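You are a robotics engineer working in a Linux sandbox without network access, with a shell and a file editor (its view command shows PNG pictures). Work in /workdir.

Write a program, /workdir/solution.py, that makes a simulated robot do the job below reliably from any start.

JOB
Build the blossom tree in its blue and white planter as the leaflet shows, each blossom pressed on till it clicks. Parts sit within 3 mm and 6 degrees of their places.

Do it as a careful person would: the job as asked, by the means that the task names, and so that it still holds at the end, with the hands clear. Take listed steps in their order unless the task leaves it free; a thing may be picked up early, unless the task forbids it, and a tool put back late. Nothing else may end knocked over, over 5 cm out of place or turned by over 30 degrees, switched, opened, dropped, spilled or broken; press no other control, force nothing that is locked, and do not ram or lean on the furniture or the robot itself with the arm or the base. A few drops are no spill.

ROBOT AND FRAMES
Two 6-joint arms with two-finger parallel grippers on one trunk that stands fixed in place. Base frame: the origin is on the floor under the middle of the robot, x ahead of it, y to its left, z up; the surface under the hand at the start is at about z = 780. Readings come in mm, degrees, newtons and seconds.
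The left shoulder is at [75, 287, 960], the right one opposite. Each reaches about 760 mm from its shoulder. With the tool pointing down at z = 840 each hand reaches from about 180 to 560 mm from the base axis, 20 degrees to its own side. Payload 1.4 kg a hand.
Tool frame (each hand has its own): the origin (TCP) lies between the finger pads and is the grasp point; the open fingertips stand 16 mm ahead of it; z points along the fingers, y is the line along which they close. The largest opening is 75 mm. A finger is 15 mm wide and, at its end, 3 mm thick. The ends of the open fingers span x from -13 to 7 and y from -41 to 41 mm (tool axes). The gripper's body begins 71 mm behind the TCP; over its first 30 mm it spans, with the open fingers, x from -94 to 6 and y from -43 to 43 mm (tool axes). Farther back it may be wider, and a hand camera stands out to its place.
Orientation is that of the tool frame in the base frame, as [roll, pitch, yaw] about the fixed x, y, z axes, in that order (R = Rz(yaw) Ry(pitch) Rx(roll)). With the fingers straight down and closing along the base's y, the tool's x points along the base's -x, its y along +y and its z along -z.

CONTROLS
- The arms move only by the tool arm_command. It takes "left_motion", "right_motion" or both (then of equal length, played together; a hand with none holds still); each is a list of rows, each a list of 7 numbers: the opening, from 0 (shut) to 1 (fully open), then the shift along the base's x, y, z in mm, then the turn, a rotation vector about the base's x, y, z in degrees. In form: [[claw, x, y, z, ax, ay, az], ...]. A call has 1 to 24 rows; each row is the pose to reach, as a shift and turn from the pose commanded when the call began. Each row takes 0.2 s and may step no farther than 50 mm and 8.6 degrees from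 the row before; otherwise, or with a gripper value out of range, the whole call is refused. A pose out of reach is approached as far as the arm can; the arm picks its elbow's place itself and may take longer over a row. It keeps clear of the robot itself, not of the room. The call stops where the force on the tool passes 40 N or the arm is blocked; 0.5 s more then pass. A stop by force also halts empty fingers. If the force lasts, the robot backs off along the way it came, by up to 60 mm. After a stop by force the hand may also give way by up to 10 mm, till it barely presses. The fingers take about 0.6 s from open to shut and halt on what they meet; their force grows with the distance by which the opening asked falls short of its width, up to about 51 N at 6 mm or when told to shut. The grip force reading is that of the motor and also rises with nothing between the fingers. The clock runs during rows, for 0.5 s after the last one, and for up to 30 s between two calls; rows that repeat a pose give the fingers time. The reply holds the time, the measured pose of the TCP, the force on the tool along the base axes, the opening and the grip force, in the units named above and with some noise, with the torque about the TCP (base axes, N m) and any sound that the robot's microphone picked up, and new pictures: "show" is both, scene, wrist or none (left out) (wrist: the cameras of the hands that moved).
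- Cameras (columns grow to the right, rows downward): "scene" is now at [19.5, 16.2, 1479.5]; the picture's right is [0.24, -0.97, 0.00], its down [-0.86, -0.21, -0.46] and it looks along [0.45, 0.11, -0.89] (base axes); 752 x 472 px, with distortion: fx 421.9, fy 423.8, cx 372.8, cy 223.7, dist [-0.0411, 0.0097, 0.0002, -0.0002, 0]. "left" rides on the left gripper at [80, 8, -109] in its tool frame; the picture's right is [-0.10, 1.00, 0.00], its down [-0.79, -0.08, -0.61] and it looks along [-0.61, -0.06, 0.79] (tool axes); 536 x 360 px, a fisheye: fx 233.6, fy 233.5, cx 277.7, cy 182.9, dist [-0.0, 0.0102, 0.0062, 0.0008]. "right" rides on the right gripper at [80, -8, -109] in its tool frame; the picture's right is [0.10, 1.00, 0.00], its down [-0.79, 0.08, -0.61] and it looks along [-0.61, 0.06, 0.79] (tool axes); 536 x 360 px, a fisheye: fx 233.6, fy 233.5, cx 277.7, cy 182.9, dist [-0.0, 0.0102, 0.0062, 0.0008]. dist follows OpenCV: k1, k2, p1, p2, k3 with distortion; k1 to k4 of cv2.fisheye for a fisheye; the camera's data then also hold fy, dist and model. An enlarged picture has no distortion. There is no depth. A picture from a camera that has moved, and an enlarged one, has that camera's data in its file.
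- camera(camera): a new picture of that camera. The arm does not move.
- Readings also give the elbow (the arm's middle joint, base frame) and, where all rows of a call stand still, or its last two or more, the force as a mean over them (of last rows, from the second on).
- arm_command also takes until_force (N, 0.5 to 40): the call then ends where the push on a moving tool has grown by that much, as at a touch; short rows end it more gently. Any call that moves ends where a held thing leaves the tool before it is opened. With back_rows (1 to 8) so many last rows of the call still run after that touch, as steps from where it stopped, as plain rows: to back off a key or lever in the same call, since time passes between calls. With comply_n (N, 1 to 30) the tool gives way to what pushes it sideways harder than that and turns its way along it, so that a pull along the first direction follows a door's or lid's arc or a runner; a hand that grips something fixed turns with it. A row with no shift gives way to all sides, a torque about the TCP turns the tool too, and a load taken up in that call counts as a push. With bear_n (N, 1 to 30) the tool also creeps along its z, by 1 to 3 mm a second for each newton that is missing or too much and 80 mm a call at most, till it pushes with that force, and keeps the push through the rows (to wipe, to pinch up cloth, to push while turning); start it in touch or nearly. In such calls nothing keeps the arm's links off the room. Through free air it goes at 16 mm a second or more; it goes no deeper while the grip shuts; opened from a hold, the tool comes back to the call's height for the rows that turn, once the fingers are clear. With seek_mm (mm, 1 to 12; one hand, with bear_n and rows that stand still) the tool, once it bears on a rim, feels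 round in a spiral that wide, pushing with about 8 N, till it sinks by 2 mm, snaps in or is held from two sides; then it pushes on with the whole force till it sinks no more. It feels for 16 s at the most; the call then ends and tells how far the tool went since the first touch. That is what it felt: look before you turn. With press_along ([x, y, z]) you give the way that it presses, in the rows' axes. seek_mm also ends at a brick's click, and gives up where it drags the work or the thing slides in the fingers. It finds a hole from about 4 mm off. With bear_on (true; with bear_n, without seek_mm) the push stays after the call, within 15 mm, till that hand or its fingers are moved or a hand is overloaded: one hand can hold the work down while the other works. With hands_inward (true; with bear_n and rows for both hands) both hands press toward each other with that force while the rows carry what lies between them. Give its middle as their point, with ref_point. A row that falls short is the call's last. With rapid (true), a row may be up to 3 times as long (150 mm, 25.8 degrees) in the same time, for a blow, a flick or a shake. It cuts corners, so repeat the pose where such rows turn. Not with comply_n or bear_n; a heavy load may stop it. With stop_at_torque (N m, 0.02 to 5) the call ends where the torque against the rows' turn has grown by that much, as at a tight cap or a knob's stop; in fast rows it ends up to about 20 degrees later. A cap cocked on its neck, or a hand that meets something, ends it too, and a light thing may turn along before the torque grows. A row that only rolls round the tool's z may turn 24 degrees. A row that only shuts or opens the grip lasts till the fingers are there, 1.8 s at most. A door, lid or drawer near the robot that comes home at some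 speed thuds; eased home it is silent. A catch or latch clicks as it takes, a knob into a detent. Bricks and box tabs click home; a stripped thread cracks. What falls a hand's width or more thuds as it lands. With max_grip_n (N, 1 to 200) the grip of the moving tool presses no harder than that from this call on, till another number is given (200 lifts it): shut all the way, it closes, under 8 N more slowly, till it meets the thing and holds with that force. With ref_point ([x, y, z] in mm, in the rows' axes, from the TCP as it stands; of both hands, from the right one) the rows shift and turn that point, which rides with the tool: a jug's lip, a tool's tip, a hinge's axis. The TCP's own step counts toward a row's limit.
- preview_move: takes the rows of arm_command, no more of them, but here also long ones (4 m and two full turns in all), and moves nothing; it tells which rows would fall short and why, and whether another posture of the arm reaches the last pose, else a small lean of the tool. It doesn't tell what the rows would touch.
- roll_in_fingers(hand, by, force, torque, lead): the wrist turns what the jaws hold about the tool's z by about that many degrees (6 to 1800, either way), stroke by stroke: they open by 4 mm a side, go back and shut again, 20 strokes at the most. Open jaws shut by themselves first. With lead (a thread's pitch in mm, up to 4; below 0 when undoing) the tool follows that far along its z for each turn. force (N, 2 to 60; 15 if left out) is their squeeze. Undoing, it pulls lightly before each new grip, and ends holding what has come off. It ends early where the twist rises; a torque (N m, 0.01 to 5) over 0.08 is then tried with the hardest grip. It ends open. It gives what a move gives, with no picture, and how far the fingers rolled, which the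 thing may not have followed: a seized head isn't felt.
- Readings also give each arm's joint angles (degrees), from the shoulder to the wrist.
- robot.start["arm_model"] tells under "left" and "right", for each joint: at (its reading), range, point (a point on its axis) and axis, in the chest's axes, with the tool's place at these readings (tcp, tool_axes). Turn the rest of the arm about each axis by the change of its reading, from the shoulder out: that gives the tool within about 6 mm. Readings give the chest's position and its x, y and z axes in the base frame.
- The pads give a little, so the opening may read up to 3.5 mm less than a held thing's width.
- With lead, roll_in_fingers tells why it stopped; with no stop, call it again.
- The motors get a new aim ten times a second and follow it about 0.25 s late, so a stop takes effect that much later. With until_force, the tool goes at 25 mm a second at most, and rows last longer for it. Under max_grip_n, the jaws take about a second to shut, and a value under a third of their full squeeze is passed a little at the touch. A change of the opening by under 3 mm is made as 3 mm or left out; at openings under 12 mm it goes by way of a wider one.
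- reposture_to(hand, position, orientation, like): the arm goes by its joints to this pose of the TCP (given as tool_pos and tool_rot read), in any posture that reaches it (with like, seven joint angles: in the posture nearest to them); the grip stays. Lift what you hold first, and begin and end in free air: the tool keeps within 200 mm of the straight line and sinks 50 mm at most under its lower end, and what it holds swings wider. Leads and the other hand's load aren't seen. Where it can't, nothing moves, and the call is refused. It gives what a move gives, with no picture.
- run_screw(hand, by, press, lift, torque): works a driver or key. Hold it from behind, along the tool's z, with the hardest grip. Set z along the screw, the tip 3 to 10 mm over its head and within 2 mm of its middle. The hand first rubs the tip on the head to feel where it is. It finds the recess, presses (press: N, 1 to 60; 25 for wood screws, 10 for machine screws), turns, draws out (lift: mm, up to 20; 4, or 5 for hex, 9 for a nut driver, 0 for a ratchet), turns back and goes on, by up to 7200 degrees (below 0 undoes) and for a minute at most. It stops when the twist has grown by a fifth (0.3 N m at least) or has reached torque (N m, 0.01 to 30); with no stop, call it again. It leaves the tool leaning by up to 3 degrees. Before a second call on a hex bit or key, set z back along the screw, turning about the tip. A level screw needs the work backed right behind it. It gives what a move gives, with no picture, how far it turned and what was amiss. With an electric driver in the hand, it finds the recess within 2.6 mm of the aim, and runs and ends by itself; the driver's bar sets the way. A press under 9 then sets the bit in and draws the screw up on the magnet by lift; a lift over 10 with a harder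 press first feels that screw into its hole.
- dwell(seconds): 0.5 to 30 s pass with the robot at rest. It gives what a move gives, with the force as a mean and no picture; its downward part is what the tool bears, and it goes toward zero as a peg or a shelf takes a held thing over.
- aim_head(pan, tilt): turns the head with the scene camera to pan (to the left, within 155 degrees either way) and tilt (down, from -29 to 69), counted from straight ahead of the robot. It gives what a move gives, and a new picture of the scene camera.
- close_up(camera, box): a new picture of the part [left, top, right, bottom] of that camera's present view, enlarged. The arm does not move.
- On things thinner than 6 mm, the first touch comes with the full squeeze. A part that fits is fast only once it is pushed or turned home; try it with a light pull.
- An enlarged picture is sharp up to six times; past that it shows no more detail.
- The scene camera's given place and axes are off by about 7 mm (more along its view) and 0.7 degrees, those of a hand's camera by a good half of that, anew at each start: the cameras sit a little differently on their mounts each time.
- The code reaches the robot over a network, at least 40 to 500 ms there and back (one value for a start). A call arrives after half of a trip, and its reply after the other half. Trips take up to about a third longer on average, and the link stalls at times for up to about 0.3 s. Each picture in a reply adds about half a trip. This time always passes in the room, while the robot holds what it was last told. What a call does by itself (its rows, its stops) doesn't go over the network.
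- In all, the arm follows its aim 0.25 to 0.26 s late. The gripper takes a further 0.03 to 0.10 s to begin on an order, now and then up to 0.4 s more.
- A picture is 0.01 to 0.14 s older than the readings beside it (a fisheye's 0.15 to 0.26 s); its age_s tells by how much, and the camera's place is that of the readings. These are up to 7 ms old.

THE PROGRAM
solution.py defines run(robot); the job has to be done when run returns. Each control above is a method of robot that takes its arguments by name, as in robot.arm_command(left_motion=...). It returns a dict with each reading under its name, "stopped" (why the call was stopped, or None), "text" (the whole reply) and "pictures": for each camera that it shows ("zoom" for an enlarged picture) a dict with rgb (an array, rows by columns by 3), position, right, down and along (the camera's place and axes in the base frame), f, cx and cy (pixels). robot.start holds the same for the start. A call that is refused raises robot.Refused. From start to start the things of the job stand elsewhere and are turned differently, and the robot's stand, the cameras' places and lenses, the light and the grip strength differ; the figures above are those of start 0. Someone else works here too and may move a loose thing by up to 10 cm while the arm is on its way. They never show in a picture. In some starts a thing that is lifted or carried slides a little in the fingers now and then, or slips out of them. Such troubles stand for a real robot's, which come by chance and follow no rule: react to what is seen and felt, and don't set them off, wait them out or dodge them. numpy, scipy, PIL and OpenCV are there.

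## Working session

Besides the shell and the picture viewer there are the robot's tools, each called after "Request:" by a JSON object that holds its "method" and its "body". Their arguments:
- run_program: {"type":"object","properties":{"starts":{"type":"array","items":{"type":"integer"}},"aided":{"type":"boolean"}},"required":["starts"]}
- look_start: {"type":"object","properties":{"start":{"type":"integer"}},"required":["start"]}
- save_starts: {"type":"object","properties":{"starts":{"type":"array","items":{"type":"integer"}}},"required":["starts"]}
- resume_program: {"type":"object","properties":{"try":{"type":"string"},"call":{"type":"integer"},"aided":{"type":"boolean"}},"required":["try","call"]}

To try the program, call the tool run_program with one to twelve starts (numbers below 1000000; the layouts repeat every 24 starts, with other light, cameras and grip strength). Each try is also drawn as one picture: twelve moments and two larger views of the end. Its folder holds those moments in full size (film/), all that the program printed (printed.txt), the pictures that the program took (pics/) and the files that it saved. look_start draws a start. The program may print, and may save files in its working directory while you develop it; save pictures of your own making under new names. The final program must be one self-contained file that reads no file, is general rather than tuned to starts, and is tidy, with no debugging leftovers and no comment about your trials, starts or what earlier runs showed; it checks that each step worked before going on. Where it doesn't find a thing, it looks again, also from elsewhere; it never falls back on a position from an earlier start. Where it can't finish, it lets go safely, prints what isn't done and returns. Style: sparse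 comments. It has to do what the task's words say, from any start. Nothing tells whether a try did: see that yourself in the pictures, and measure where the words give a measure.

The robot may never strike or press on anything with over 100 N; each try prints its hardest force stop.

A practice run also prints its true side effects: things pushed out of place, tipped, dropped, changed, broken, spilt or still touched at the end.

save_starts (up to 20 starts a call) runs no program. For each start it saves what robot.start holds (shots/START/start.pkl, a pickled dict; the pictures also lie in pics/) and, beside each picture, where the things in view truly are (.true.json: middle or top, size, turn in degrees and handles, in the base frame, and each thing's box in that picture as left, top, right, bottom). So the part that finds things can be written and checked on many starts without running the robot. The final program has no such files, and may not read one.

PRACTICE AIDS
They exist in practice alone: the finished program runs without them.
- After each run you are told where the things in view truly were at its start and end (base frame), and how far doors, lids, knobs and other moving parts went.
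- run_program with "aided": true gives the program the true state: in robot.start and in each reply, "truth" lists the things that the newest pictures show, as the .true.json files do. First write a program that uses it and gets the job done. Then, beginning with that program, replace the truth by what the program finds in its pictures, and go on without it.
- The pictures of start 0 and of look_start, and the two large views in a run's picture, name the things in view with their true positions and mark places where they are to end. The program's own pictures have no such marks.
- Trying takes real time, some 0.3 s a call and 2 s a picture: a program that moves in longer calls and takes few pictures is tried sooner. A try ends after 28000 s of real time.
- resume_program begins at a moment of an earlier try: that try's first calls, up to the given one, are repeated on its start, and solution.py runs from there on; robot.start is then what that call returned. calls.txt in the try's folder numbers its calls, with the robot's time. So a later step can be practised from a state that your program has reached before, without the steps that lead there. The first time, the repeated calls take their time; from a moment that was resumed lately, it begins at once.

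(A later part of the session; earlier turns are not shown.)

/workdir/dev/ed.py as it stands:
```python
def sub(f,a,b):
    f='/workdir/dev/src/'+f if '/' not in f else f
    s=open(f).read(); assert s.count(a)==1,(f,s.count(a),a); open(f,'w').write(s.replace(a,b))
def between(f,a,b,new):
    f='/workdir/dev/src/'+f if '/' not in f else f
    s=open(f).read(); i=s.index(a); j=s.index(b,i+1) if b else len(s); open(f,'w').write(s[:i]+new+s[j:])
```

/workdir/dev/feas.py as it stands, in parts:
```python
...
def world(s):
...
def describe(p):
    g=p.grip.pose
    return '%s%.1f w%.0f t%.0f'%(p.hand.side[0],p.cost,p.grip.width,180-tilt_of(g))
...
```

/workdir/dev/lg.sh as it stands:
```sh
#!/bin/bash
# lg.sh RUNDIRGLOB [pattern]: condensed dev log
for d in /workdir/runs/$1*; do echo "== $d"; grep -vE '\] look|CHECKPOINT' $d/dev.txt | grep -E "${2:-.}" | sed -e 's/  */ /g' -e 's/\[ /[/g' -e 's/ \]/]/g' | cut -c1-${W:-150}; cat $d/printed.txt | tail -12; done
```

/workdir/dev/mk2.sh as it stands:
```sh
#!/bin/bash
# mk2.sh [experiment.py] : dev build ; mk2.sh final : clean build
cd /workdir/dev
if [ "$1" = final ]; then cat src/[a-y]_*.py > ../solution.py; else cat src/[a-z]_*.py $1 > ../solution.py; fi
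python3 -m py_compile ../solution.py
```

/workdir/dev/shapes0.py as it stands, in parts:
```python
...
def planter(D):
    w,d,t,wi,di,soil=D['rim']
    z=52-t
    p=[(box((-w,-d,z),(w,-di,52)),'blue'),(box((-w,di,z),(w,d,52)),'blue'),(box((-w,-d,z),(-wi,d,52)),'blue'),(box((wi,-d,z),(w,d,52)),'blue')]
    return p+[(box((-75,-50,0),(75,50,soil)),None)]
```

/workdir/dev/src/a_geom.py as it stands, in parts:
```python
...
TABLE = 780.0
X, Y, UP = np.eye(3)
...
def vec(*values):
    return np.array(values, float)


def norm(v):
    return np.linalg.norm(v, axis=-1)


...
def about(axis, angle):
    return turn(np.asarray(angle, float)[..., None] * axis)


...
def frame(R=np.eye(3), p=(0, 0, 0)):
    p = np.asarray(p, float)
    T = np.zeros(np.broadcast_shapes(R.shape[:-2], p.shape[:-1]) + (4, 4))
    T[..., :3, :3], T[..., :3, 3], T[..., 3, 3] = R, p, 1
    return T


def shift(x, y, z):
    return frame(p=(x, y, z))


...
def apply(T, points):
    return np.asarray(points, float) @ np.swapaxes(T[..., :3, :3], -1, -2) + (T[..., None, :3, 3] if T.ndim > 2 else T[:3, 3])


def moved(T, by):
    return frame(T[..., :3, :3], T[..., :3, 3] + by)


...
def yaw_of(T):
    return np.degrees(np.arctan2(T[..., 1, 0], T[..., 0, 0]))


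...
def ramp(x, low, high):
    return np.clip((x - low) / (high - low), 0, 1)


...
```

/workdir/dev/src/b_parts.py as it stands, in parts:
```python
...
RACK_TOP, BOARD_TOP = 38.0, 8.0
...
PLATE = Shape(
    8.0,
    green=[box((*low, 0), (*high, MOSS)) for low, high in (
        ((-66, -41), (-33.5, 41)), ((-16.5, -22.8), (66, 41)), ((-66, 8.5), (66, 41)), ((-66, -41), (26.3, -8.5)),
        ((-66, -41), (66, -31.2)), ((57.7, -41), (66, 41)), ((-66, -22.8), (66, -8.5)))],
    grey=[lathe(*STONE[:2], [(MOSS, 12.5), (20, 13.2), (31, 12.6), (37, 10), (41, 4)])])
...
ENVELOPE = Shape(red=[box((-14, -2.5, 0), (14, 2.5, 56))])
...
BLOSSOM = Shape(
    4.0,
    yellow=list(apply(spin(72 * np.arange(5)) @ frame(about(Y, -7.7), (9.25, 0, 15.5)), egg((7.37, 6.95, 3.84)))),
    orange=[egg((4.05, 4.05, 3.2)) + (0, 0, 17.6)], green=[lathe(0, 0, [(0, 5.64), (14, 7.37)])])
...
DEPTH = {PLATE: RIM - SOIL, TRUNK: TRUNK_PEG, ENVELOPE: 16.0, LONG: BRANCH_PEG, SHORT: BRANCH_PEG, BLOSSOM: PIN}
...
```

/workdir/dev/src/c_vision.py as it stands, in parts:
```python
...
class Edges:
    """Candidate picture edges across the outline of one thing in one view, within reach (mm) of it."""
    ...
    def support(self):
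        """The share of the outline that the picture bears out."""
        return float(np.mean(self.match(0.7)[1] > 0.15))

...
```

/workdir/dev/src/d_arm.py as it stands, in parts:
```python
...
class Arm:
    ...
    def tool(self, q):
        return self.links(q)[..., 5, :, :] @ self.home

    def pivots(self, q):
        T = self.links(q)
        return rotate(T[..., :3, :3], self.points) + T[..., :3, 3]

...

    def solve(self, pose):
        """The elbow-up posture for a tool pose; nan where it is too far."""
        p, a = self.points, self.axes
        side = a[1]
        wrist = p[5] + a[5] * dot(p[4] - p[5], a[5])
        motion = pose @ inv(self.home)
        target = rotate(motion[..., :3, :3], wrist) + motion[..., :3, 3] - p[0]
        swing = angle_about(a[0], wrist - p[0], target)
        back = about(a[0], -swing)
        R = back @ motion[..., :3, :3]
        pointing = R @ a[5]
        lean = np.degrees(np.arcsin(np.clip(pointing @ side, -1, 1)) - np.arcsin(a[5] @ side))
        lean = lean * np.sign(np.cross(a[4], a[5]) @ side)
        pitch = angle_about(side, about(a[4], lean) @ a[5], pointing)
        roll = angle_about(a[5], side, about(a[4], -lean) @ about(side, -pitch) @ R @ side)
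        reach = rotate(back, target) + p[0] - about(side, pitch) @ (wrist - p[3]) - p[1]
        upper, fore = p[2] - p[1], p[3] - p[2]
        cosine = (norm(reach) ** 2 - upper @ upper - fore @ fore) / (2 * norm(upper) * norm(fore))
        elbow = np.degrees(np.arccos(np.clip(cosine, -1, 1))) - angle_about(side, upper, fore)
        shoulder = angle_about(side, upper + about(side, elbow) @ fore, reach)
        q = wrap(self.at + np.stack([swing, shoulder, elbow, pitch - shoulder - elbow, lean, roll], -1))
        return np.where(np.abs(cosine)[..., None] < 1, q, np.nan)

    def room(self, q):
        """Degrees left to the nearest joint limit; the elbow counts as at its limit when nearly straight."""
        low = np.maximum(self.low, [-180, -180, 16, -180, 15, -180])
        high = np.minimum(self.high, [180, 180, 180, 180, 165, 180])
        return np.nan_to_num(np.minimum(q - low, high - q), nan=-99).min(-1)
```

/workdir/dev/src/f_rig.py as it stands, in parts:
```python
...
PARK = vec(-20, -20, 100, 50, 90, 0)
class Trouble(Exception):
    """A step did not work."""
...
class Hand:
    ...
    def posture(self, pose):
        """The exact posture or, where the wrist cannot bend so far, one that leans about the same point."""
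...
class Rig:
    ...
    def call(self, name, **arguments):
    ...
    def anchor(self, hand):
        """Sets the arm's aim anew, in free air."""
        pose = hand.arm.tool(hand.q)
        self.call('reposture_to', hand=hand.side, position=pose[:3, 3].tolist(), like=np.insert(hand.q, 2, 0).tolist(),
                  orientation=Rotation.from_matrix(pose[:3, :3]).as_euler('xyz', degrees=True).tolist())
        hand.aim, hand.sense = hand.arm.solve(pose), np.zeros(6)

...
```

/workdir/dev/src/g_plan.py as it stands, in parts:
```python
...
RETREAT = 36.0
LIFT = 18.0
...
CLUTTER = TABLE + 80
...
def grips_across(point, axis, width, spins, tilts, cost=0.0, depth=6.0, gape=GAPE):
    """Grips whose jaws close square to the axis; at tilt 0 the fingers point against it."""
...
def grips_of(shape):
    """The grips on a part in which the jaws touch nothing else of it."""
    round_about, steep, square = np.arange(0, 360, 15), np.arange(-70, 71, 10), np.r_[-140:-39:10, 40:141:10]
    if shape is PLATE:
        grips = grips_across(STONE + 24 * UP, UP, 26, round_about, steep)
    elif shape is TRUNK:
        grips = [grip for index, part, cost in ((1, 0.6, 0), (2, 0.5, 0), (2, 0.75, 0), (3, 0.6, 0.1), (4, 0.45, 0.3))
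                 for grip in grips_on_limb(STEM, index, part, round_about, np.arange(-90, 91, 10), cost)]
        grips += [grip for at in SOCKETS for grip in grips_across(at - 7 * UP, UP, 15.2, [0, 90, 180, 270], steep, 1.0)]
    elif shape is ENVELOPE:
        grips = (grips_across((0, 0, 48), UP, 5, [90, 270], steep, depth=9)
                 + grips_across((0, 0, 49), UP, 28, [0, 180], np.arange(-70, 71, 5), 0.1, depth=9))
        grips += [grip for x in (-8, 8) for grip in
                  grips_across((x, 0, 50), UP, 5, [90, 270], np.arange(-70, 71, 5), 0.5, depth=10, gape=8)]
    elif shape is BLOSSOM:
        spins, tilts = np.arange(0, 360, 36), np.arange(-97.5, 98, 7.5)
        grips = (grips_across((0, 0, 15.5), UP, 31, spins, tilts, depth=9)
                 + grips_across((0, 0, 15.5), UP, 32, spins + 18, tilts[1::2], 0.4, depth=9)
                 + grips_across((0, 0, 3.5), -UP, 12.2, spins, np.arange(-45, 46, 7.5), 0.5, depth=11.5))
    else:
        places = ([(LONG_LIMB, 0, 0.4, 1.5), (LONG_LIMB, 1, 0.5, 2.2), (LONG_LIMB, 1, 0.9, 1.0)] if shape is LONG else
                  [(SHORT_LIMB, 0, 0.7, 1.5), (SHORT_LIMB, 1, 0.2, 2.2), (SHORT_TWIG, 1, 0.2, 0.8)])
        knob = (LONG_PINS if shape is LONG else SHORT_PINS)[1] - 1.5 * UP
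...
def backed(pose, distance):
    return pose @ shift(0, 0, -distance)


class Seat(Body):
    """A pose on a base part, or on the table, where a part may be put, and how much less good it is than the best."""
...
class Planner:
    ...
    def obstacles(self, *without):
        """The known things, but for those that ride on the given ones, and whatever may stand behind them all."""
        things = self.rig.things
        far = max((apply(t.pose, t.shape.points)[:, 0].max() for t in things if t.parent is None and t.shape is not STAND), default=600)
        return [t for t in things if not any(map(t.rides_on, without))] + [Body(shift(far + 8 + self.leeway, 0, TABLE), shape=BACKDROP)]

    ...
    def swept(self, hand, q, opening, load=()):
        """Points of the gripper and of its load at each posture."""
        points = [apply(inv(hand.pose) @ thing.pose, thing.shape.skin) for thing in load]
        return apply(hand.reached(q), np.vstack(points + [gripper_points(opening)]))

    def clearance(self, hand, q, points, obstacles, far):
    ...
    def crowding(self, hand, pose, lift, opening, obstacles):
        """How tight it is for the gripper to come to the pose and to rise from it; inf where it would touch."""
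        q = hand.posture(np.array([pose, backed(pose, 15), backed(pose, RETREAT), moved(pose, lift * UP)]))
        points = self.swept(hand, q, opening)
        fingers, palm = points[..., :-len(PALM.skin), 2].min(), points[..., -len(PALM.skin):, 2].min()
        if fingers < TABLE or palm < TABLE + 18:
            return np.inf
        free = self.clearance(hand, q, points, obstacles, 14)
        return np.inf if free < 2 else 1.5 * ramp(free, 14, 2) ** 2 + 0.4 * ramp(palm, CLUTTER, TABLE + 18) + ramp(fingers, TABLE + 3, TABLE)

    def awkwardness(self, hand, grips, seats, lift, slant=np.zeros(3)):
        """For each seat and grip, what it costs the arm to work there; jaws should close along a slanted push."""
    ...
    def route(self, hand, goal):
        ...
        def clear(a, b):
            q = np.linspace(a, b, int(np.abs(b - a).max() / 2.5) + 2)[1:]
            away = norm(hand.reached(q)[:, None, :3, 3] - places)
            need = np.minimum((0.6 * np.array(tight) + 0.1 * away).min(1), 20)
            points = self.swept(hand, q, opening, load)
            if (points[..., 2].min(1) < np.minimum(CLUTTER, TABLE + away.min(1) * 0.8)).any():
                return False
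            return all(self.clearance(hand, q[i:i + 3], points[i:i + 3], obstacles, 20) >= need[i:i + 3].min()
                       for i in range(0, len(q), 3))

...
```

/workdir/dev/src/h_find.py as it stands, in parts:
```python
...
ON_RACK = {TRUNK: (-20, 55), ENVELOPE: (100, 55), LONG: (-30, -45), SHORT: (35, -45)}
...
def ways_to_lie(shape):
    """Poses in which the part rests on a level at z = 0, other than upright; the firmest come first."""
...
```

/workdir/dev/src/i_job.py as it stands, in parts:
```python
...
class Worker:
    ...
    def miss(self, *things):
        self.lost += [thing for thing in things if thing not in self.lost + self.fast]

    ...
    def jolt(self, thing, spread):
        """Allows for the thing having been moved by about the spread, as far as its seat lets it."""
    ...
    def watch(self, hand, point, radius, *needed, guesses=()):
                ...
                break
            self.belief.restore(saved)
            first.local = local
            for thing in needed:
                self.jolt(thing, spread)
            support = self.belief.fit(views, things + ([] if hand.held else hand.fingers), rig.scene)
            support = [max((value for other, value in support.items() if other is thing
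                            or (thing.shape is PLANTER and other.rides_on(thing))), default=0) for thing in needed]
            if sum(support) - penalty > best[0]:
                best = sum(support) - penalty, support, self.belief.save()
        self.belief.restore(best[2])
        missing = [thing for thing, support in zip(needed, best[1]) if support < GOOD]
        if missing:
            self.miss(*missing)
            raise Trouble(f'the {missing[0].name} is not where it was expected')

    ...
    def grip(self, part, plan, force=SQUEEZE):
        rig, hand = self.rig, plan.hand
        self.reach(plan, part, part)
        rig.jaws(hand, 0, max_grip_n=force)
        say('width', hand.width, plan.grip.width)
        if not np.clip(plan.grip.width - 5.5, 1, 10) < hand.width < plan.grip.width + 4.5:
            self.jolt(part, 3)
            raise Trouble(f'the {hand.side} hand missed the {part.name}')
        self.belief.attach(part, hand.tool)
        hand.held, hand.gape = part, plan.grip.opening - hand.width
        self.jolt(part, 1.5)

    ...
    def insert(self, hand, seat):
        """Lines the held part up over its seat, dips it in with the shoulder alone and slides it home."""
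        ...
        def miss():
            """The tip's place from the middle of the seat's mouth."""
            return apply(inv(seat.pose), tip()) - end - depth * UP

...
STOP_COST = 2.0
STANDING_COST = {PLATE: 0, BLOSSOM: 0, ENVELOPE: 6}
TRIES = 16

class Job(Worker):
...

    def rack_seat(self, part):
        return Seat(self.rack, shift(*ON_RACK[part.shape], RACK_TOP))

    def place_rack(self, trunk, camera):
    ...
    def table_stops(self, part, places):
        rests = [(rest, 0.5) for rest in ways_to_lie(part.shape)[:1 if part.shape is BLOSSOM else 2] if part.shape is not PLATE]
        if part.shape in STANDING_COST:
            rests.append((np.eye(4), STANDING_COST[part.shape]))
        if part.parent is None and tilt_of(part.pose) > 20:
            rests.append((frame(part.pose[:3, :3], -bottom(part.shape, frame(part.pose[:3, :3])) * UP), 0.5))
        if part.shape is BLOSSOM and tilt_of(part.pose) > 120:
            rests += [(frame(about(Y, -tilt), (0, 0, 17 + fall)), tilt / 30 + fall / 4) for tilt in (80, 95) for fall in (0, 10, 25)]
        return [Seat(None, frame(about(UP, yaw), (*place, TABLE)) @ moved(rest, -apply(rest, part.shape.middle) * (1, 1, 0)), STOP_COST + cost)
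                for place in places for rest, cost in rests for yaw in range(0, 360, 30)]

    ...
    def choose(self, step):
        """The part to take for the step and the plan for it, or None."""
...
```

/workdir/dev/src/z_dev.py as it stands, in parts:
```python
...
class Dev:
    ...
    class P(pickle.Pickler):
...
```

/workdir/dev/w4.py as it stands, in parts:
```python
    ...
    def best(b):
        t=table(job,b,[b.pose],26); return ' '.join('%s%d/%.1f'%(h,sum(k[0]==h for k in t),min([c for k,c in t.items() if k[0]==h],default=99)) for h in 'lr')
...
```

View /workdir/dev/m.png

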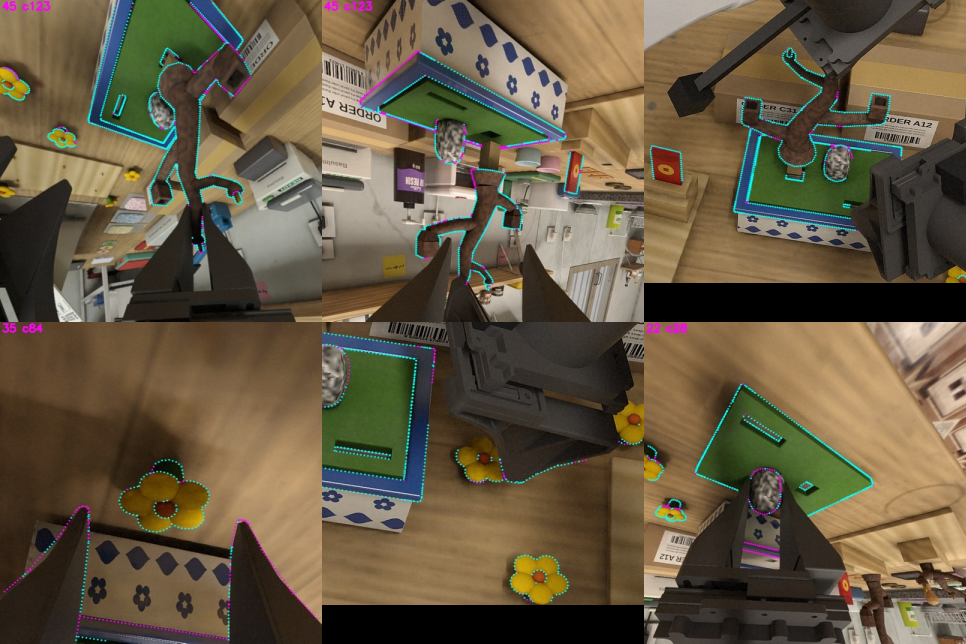

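```bash
cd /workdir/dev; cat > /tmp/e.py <<'E'
import sys; sys.path.insert(0,'/workdir/dev')
from ed import *
sub('d_arm.py','''    def solve(self, pose):''','''    def outreach(self, q):
        """The wrist's distance from the first axis; near it the arm may turn over."""
        return norm((self.pivots(q)[..., 4, :] - self.points[0])[..., :2])

    def solve(self, pose):''')
sub('f_rig.py','''        """Sets the arm's aim anew, in free air."""
        pose = hand.arm.tool(hand.q)
        self.call('reposture_to', hand=hand.side, position=pose[:3, 3].tolist(), like=np.insert(hand.q, 2, 0).tolist(),''',
'''        """Sets the arm's aim anew, in free air; an arm that has turned over is parked."""
        q = hand.q if np.abs(hand.arm.solve(hand.arm.tool(hand.q)) - hand.q).max() < 5 else PARK
        pose = hand.arm.tool(q)
        self.call('reposture_to', hand=hand.side, position=pose[:3, 3].tolist(), like=np.insert(q, 2, 0).tolist(),''')
sub('g_plan.py','''            if (points[..., 2].min(1) < np.minimum(CLUTTER, TABLE + away.min(1) * 0.8)).any():
                return False''','''            too_low = points[..., 2].min(1) < np.minimum(CLUTTER, TABLE + away.min(1) * 0.8)
            if too_low.any() or hand.arm.outreach(q).min() < min(110, 0.9 * hand.arm.outreach(ends).min()):
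                return False''')
sub('g_plan.py','''        return np.inf if free < 2 else 1.5 * ramp(free, 14, 2) ** 2 + 0.4 * ramp(palm, CLUTTER, TABLE + 18) + ramp(fingers, TABLE + 3, TABLE)''',
'''        if free < 0:
            return np.inf
        return (1.5 * ramp(free, 14, 2) ** 2 + 4 * ramp(free, 2, 0) + 0.4 * ramp(palm, CLUTTER, TABLE + 18)
                + ramp(fingers, TABLE + 3, TABLE))''')
sub('g_plan.py','''        grips = (grips_across((0, 0, 48), UP, 5, [90, 270], steep, depth=9)
                 + grips_across((0, 0, 49), UP, 28, [0, 180], np.arange(-70, 71, 5), 0.1, depth=9))
        grips += [grip for x in (-8, 8) for grip in
                  grips_across((x, 0, 50), UP, 5, [90, 270], np.arange(-70, 71, 5), 0.5, depth=10, gape=8)]
''','''        fine = np.arange(-70, 71, 5)
        grips = (grips_across((0, 0, 48), UP, 5, [90, 270], steep, depth=9)
                 + grips_across((0, 0, 49), UP, 28, [0, 180], fine, 0.1, depth=9)
                 + grips_across((0, 0, 49), UP, 28, [0, 180], fine, 0.6, depth=11, gape=8))
        grips += [grip for x in (-8, 8) for grip in grips_across((x, 0, 50), UP, 5, [90, 270], fine, 0.5, depth=10, gape=8)]
''')
sub('i_job.py','''            self.jolt(part, 3)
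            raise Trouble(f'the {hand.side} hand missed the {part.name}')''','''            self.jolt(part, 3)
            self.miss(part)
            raise Trouble(f'the {hand.side} hand missed the {part.name}')''')
sub('i_job.py','''            if sum(support) - penalty > best[0]:''','''            if views and (nearest := Edges(views[0], first, rig.scene, 1.5)).count > 30 and nearest.support() < 0.2:
                support[0] = 0
            if sum(support) - penalty > best[0]:''')
sub('i_job.py','''STANDING_COST = {PLATE: 0, BLOSSOM: 0, ENVELOPE: 6}
''','')
sub('i_job.py','''        if part.shape in STANDING_COST:
            rests.append((np.eye(4), STANDING_COST[part.shape]))''','''        if part.shape in (PLATE, BLOSSOM):
            rests.append((np.eye(4), 0))''')
sub('i_job.py','''    def rack_seat(self, part):
        return Seat(self.rack, shift(*ON_RACK[part.shape], RACK_TOP))
''','''    def rack_seat(self, part):
        return Seat(self.rack, shift(*ON_RACK[part.shape], RACK_TOP), STOP_COST)
''')
E
python3 /tmp/e.py; grep -n "rack" src/i_job.py | head -30; cat mc.py
```

```text
364:        self.planter, self.rack = Body(shape=PLANTER, name='planter'), Body(shape=RACK, name='rack')
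367:        self.racked = [trunk, envelope, long, short]
381:        self.miss(self.stand, self.planter, plate, *self.racked, *self.blossoms)
390:    def rack_seat(self, part):
391:        return Seat(self.rack, shift(*ON_RACK[part.shape], RACK_TOP), STOP_COST)
393:    def place_rack(self, trunk, camera):
394:        """The rack, and what else should stand in it, from the trunk that does."""
396:        self.finder.settle(self.rack, pose @ inv(self.rack_seat(trunk).local))
397:        for part in self.racked:
398:            self.finder.seat(part, self.rack_seat(part))
399:        self.rig.things += [thing for thing in [self.rack] + self.racked if thing not in self.rig.things]
400:        self.found(self.rig.look([camera], apply(self.rack.pose, (10, 0, 60)), 140, self.racked))
412:        seats += [self.rack_seat(thing)] if thing in self.racked else []
422:                if thing.shape is TRUNK and self.rack not in self.rig.things and not thing.parent and tilt_of(thing.pose) < 15:
423:                    self.place_rack(thing, camera)
426:        """With the hands clear, looks where the planter or the rack is and what is still on it."""
429:        support = self.finder.track(root, self.rig.head)
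447:        for root in (self.planter, self.rack):
458:        places = [t.middle[:2] for t in (thing, self.planter, self.rack) if t in self.rig.things] + [(420, -200), (420, 200)]
479:        """Where things have been taken from the table, and the bare strip from there to the rack."""
480:        if not self.clearings or self.rack not in self.rig.things:
482:        first, last = self.clearings[0], apply(self.rack.pose, (0, -90, 0))[:2]
from feas import *
# mc.py kind n seed : dropped part, is there a chain?
kind=sys.argv[1]; n=int(sys.argv[2]); r=np.random.default_rng(int(sys.argv[3]))
idx={'trunk':1,'env':2,'long':3,'short':4,'ud':5,'lie':5}[kind]
for it in range(n):
    s=int(r.integers(24)); job=world(s); P=job.planner; M=job.steps[0].parts[0]; job.clearings=[apply(M.pose,(x,0,0))[:2] for x in (0,-50,50)]
    k=idx+int(r.integers(6))*(idx==5)
    for st in job.steps[:k]:
        p=[p for p in st.parts if p in job.rig.things and p.parent in (None,job.rack)]
        if not p: continue
        p=p[0]; p.parent,p.local=st.base,st.goals[0].local; st.part=p; job.fast+=[p]*(p.shape is BLOSSOM)
    step=job.steps[k]; c=[p for p in step.parts if p in job.rig.things and p.parent in (None,job.rack)]
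    if not c: continue
    part=c[0]; job.lost+=c[1:]; src=part.middle; others=P.obstacles(part)[:-1]
    while True:
        w=ways_to_lie(part.shape); rest=w[1] if kind=='ud' else w[0] if kind=='lie' else w[r.integers(2)]
        at=src+r.uniform()*(job.planter.middle-src)+r.normal(0,60,3)
        pose=spin(r.uniform(0,360))@rest; pose=moved(pose,vec(*(at-apply(pose,part.shape.middle))[:2],TABLE))
        if job.rack.shape.distance(apply(inv(job.rack.pose),apply(pose,part.shape.skin)),2)<1: pose=moved(pose,8.5*UP)
        if at[0]>215 and all(o.shape.distance(apply(inv(o.pose),apply(pose,part.shape.skin)),2)>0 for o in others): break
    part.parent,part.local=None,pose; t0=time.time(); d='%2d (%.0f,%.0f,%.0f) '%(s,*part.middle)
    for i in range(5):
        try: part,p=job.choose(step) or (_ for _ in ()).throw(Trouble())
        except Trouble:
            for P.leeway in (0,60):
                p=P.pick(part,grips_of(part.shape)+rough_grips(part),0); d+='DIS%d:%s '%(P.leeway,p and describe(p))
                if p: break
            break
        d+=describe(p); part.parent,part.local=p.seat.parent,p.seat.local
        if p.seat in step.goals: break
        d+='>T(%.0f,%.0f,%.0f|%.0f) '%(*part.middle,tilt_of(part.pose)) if p.seat.parent is None else '>S '
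        if part.shape is BLOSSOM and 75<tilt_of(part.pose)<100: q=spin(yaw_of(part.pose@frame(about(Y,tilt_of(part.pose)))))@ways_to_lie(BLOSSOM)[0]; part.local=moved(q,vec(*part.pose[:2,3],780))
    print(kind,d,'%.0fs'%(time.time()-t0),flush=True)
```

```bash
cd /workdir/dev; python3 - <<'E'
from ed import *
sub('i_job.py','RACK_TOP), STOP_COST)','RACK_TOP))')
E
cat > q4.py <<'E'
from feas import *
# envelope plans under jitter: from the rack and from lying
for s in map(int,sys.argv[1:]):
    o=[]
    for j in range(1,5):
        os.environ['JIT']=str(j); job=world(s); M=job.steps[0].parts[0]; job.clearings=[apply(M.pose,(x,0,0))[:2] for x in (0,-50,50)]
        job.planter.local=moved(job.planter.local,vec(-12*(j%2),0,0))
        for st in job.steps[:2]:
            p=st.parts[0]; p.parent,p.local=st.base,st.goals[0].local; st.part=p
        step=job.steps[2]; part=step.parts[0]
        b=job.choose(step); d='NONE' if not b else describe(b[1])+('' if b[1].seat in step.goals else '>')
        part.parent=None; part.local=frame(about(UP,70*j),(*job.clearings[0],TABLE))@ways_to_lie(ENVELOPE)[0]; part.local=moved(part.local,vec(*job.clearings[0],0)-part.middle*(1,1,0))
        b=job.choose(step); d+=' / '+('NONE' if not b else describe(b[1])+('' if b[1].seat in step.goals else '>'))
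        o.append(d)
    print('%2d'%s,' | '.join(o),flush=True)
E
(timeout 550 python3 q4.py 0 2 4 6 8 10 12 14 16 18 20 22 > /tmp/a.txt 2>&1 & timeout 550 python3 q4.py 1 3 5 7 9 11 13 15 17 19 21 23 > /tmp/b.txt 2>&1; wait); cat /tmp/a.txt /tmp/b.txt | sort -n
```

```text
 0 l3.0 w28 t55 / l13.4 w56 t90> | r4.0 w5 t50 / l11.8 w28 t97> | l3.0 w28 t55 / l12.3 w28 t82> | l3.9 w28 t50 / NONE
 1 l2.6 w28 t55 / r11.6 w56 t90> | l2.5 w28 t55 / l11.5 w56 t90> | l2.7 w28 t55 / r11.8 w56 t90> | l2.5 w28 t55 / l6.7 w28 t60
 2 l3.0 w28 t55 / r13.4 w28 t90> | r4.2 w5 t50 / l12.5 w28 t97> | r4.2 w5 t50 / NONE | l2.9 w28 t55 / l11.9 w56 t90>
 3 l2.5 w28 t55 / r11.5 w56 t90> | l2.7 w28 t55 / NONE | l2.7 w28 t55 / r5.6 w28 t67 | l2.5 w28 t55 / NONE
 4 l3.0 w28 t55 / r12.2 w28 t97> | l3.2 w28 t55 / r14.3 w28 t97> | l4.0 w28 t50 / NONE | l3.0 w28 t55 / r12.4 w56 t90>
 5 l2.4 w28 t5 / NONE | l4.4 w5 t10 / NONE | l2.2 w28 t5 / NONE | l2.6 w28 t5 / NONE
 6 l2.9 w28 t55 / l12.8 w56 t90> | l3.0 w28 t55 / r11.6 w28 t97> | l4.0 w28 t50 / l12.1 w28 t82> | l3.0 w28 t55 / r11.7 w56 t90>
 7 l2.7 w28 t55 / l11.9 w28 t105> | l2.7 w28 t55 / l11.7 w56 t90> | l2.8 w28 t55 / r5.7 w28 t67 | l2.7 w28 t55 / l6.5 w28 t60
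 8 l2.6 w28 t55 / l12.8 w56 t90> | l2.6 w28 t55 / r11.9 w56 t90> | l2.7 w28 t55 / r5.5 w28 t67 | l2.6 w28 t55 / r11.6 w28 t82>
 9 l2.8 w28 t55 / l11.9 w28 t97> | l2.7 w28 t55 / r12.8 w28 t97> | l3.0 w28 t55 / l12.6 w28 t82> | l2.8 w28 t55 / l11.9 w56 t90>
10 l2.3 w28 t5 / NONE | l2.4 w28 t5 / NONE | l2.2 w28 t5 / NONE | l2.5 w28 t5 / NONE
11 l2.5 w28 t55 / l11.6 w28 t105> | l2.6 w28 t55 / l11.6 w56 t90> | l2.5 w28 t55 / l11.7 w56 t90> | l2.5 w28 t55 / l11.5 w56 t90>
12 l4.5 w5 t50 / NONE | l4.7 w5 t50 / NONE | l4.6 w5 t50 / NONE | l4.7 w5 t50 / NONE
13 l2.7 w28 t55 / l13.6 w56 t90> | l2.8 w28 t55 / l6.4 w28 t67 | l2.9 w28 t55 / l11.8 w28 t82> | l2.6 w28 t55 / r11.7 w28 t82>
14 l2.8 w28 t55 / l13.2 w56 t90> | l4.8 w28 t50 / l10.5 w28 t67 | l2.9 w28 t55 / l12.1 w28 t82> | l3.5 w28 t55 / l11.6 w56 t90>
15 NONE / NONE | NONE / NONE | NONE / NONE | NONE / NONE
16 r2.9 w28 t60 / r11.5 w56 t90> | r2.8 w28 t55 / r11.5 w28 t97> | r2.9 w28 t55 / r5.4 w28 t67 | l2.9 w28 t55 / l9.8 w28 t67
17 l3.0 w28 t55 / l13.6 w28 t105> | l3.0 w28 t55 / l11.8 w28 t90> | l3.9 w28 t55 / NONE | l3.0 w28 t55 / r11.7 w56 t90>
18 r3.1 w28 t65 / l11.8 w56 t90> | r3.1 w28 t65 / l9.9 w28 t67 | r2.9 w28 t60 / r5.0 w28 t67 | r3.0 w28 t65 / l10.5 w28 t67
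19 r4.2 w5 t50 / r12.0 w56 t90> | r4.2 w5 t50 / r12.0 w28 t97> | l4.3 w28 t50 / l12.8 w28 t82> | l2.8 w28 t55 / l12.6 w56 t90>
20 l4.0 w28 t50 / NONE | l2.9 w28 t55 / l12.4 w28 t90> | l3.9 w28 t55 / NONE | l2.8 w28 t55 / l12.0 w56 t90>
21 l2.8 w28 t55 / l12.1 w56 t90> | l2.7 w28 t55 / l11.9 w28 t90> | l2.8 w28 t55 / r5.3 w28 t67 | l2.6 w28 t55 / l6.5 w28 t67
22 l2.1 w28 t0 / r12.4 w56 t90> | l3.0 w28 t55 / r12.2 w28 t97> | l1.7 w28 t0 / l11.6 w28 t90> | l2.1 w28 t0 / l12.0 w28 t97>
```

```bash
cd /workdir/dev; for s in 10 14 21 8; do W=110 ./lg.sh 034_start$s 'TROUB|DISLODGE|STOP|CAMERA|REVIEW planter \[.+\]' ; done; ls /workdir/runs/034_start8 | grep -v -E '^[CFL][0-9]' 
```

```text
== /workdir/runs/034_start10
[3] CAMERA 1.84 [0.21 1.22 -1.59]
[6] CAMERA 1.04 [-2.33 -0.92 -8.39]
The blossom tree is built.
== /workdir/runs/034_start14
[3] CAMERA 1.4 [1.06 -1.11 7.63]
[6] CAMERA 1.21 [0.72 -2.85 1.17]
[365] TROUBLE the blossom is not where it was expected
The blossom tree is built.
== /workdir/runs/034_start21
[3] CAMERA 1.52 [3.89 0.64 0.35]
[6] CAMERA 1.44 [1.53 -1.38 3.49]
[243] TROUBLE the right arm cannot reach that far
[507] DISLODGE blossom [548.76 -317.98 791.71] right 2.8 33 [0.62 -0.17 -0.77]
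The blossom tree is built.
== /workdir/runs/034_start8
[3] CAMERA 1.63 [0.32 1.51 -0.8]
[6] CAMERA 1.66 [3.04 -1.59 5.32]
[21] TROUBLE the moss plate is not where it was expected
[496] PLAN blossom right 5.9 32 [6.79 -0. 21.73] [-0.87 0. -0.5] STOP
The blossom tree is built.
calls.txt
dev.txt
film
film.png
log.pkl
pics
pics.pkl
printed.txt
solution.py
```

```bash
cd /workdir/dev; cat > q5.py <<'E'
from feas import *
s=int(sys.argv[1]); job=world(s); P=job.planner
print(job.planter.pose[:3,3],yaw_of(job.planter.pose),job.racked[1].pose[:3,3],yaw_of(job.racked[1].pose))
for st in job.steps[:2]:
    p=st.parts[0]; p.parent,p.local=st.base,st.goals[0].local; st.part=p
step=job.steps[2]; part=step.parts[0]; lift=DEPTH[part.shape]+LIFT; others=P.obstacles(part)
grips=grips_of(part.shape); seats=[Seat(None,part.pose)]+step.goals
print(step.goals[0].pose[:3,3])
for hand in job.rig.hands:
  c=P.awkwardness(hand,grips,seats,lift)
  for gi in (1,):
    for i,g in enumerate(grips):
      pose=seats[gi].pose@g.pose
      q = hand.posture(np.array([pose, backed(pose, 15), backed(pose, RETREAT), moved(pose, lift * UP)]))
      if not np.isfinite(q).all() or hand.arm.room(q).min()<-8: continue
      pts=P.swept(hand,q,g.opening)
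      fr=[(float(round(P.clearance(hand,q,pts,[o],14),1)),o.name) for o in others]
      if min(fr)[0]>-2.5: print(hand.side[0],g.width,g.opening,g.pose[:3,2].round(2),g.pose[:3,3].round(),c[0,i].round(1),c[gi,i].round(1),min(fr),q[0].round(),hand.arm.room(q).round())
E
python3 q5.py 15 | sed -e 's/  */ /g' | head -70
```

```text
[483. 108. 780.] 88.0 [555.74 277.27 818. ] -86.0
[511.45 149.03 818. ]
l 5 21.0 [-0.87 0. -0.5 ] [ 9. -0. 51.] inf 2.6 (1.2, 'trunk') [ 3. 47. 74. 58. 30. -89.] [15. 15. 15. 15.]
l 5 21.0 [-0.77 0. -0.64] [ 8. -0. 52.] inf 1.9 (-1.9, 'trunk') [ 5. 45. 73. 58. 40. -85.] [25. 25. 20. 23.]
l 5 21.0 [-0.34 0. -0.94] [ 1. -0. 57.] inf 1.5 (0.8, 'trunk') [ 6. 46. 70. 62. 70. 95.] [23. 23. 18. 19.]
l 5 21.0 [-0.5 0. -0.87] [ 3. -0. 57.] inf 1.9 (1.4, 'trunk') [ 3. 47. 73. 60. 60. 92.] [26. 25. 21. 22.]
l 5 21.0 [-0.64 0. -0.77] [ 4. -0. 56.] inf 2.0 (1.4, 'trunk') [ 1. 49. 74. 58. 50. 88.] [30. 27. 22. 24.]
l 5 21.0 [-0.77 0. -0.64] [ 6. -0. 55.] inf 2.0 (2.0, 'trunk') [-1. 53. 74. 57. 40. 85.] [25. 25. 22. 25.]
l 28 44.0 [-0. -0.09 -1. ] [ 0. 3. 58.] inf inf (3.8, 'trunk') [18. 58. 41. 76. 91. 16.] [12. 9. 4. 6.]
l 28 36 [-0. -0.17 -0.98] [ 0. 4. 59.] inf 0.6 (-2.4, 'trunk') [18. 50. 56. 65. 93. 16.] [23. 21. 17. 15.]
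l 28 36 [-0. -0.09 -1. ] [ 0. 3. 60.] inf inf (3.2, 'trunk') [18. 58. 41. 76. 91. 16.] [12. 8. 4. 7.]
l 5 13 [-0.91 0. -0.42] [ 2. -0. 52.] inf 3.2 (2.1, 'trunk') [ 2. 48. 74. 57. 25. -90.] [10. 10. 10. 10.]
l 5 13 [-0.87 0. -0.5 ] [ 2. -0. 53.] inf 2.7 (1.0, 'trunk') [ 3. 47. 74. 57. 30. -87.] [15. 15. 15. 15.]
l 5 13 [-0.82 0. -0.57] [ 1. -0. 54.] inf 2.2 (-2.1, 'trunk') [ 5. 46. 74. 57. 35. -85.] [20. 20. 20. 20.]
l 5 13 [-0.77 0. -0.64] [ 1. -0. 55.] inf 2.0 (-2.1, 'trunk') [ 6. 45. 73. 57. 40. -83.] [25. 25. 21. 24.]
l 5 13 [-0.5 0. -0.87] [-5. -0. 60.] inf 2.1 (-0.2, 'trunk') [ 4. 47. 73. 59. 60. 93.] [25. 26. 21. 22.]
l 5 13 [-0.57 0. -0.82] [-4. -0. 59.] inf 2.2 (2.4, 'trunk') [ 3. 48. 74. 58. 55. 91.] [27. 27. 22. 24.]
l 5 13 [-0.64 0. -0.77] [-3. -0. 59.] inf 2.3 (3.5, 'trunk') [ 2. 49. 74. 57. 50. 90.] [28. 28. 23. 25.]
l 5 13 [-0.71 0. -0.71] [-2. -0. 58.] inf 2.3 (3.5, 'trunk') [ 1. 50. 75. 56. 45. 88.] [30. 28. 23. 26.]
l 5 13 [-0.77 0. -0.64] [-2. -0. 58.] inf 2.2 (3.7, 'trunk') [-0. 52. 75. 56. 40. 86.] [25. 25. 23. 25.]
l 5 13 [-0.82 0. -0.57] [-1. -0. 57.] inf 2.2 (3.5, 'trunk') [-1. 54. 74. 56. 35. 84.] [20. 20. 21. 20.]
l 5 13 [-0.87 0. -0.5 ] [-0. -0. 57.] inf 2.5 (1.0, 'rack') [-2. 57. 74. 56. 30. 82.] [15. 15. 16. 15.]
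l 5 13 [-0.91 0. -0.42] [18. -0. 52.] inf 3.3 (2.6, 'rack') [ 0. 50. 72. 63. 25. -94.] [10. 10. 11. 10.]
l 5 13 [-0.87 0. -0.5 ] [18. -0. 53.] inf 2.8 (6.3, 'trunk') [ 1. 48. 72. 61. 30. -91.] [15. 15. 15. 15.]
l 5 13 [-0.82 0. -0.57] [17. -0. 54.] inf 2.4 (6.3, 'trunk') [ 3. 46. 72. 60. 35. -89.] [20. 20. 17. 20.]
l 5 13 [-0.77 0. -0.64] [17. -0. 55.] inf 2.1 (5.3, 'trunk') [ 4. 45. 72. 60. 40. -86.] [25. 24. 18. 21.]
l 5 13 [-0.71 0. -0.71] [16. -0. 56.] inf 1.9 (2.1, 'trunk') [ 6. 45. 71. 60. 45. -84.] [28. 24. 19. 21.]
l 5 13 [-0.64 0. -0.77] [16. -0. 56.] inf 1.7 (0.0, 'trunk') [ 8. 44. 70. 61. 50. -83.] [27. 23. 19. 20.]
l 5 13 [-0.57 0. -0.82] [15. -0. 57.] inf 1.5 (-2.1, 'trunk') [ 10. 44. 68. 62. 55. -81.] [26. 23. 18. 19.]
l 5 13 [-0.09 0. -1. ] [ 7. 0. 60.] inf 1.6 (-0.7, 'trunk') [11. 46. 64. 69. 85. 99.] [19. 16. 11. 12.]
l 5 13 [-0.17 0. -0.98] [ 8. 0. 60.] inf 1.7 (2.8, 'trunk') [ 9. 46. 66. 67. 80. 97.] [21. 18. 14. 14.]
l 5 13 [-0.26 0. -0.97] [ 9. -0. 60.] inf 1.8 (4.4, 'trunk') [ 7. 45. 68. 65. 75. 95.] [23. 20. 16. 16.]
l 5 13 [-0.34 0. -0.94] [10. -0. 60.] inf 1.9 (4.8, 'trunk') [ 5. 46. 70. 63. 70. 94.] [24. 22. 17. 18.]
l 5 13 [-0.42 0. -0.91] [10. -0. 60.] inf 2.0 (5.4, 'trunk') [ 4. 46. 71. 62. 65. 92.] [26. 23. 19. 19.]
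l 5 13 [-0.5 0. -0.87] [11. -0. 60.] inf 2.1 (5.4, 'trunk') [ 2. 47. 72. 61. 60. 90.] [27. 24. 20. 21.]
l 5 13 [-0.57 0. -0.82] [12. -0. 59.] inf 2.1 (6.3, 'trunk') [ 1. 48. 73. 60. 55. 89.] [28. 25. 20. 22.]
l 5 13 [-0.64 0. -0.77] [13. -0. 59.] inf 2.2 (6.3, 'trunk') [-0. 49. 73. 59. 50. 87.] [29. 25. 20. 23.]
l 5 13 [-0.71 0. -0.71] [14. -0. 58.] inf 2.2 (6.9, 'trunk') [-1. 51. 73. 59. 45. 85.] [29. 25. 20. 23.]
l 5 13 [-0.77 0. -0.64] [14. -0. 58.] inf 2.1 (2.1, 'rack') [-2. 53. 73. 59. 40. 83.] [25. 25. 19. 23.]
l 5 13 [-0.82 0. -0.57] [15. -0. 57.] inf 2.2 (-1.8, 'rack') [-3. 55. 72. 60. 35. 81.] [20. 21. 18. 20.]
```

```bash
cd /workdir/dev
./mk2.sh x0.py
```

```text
(no output)
```

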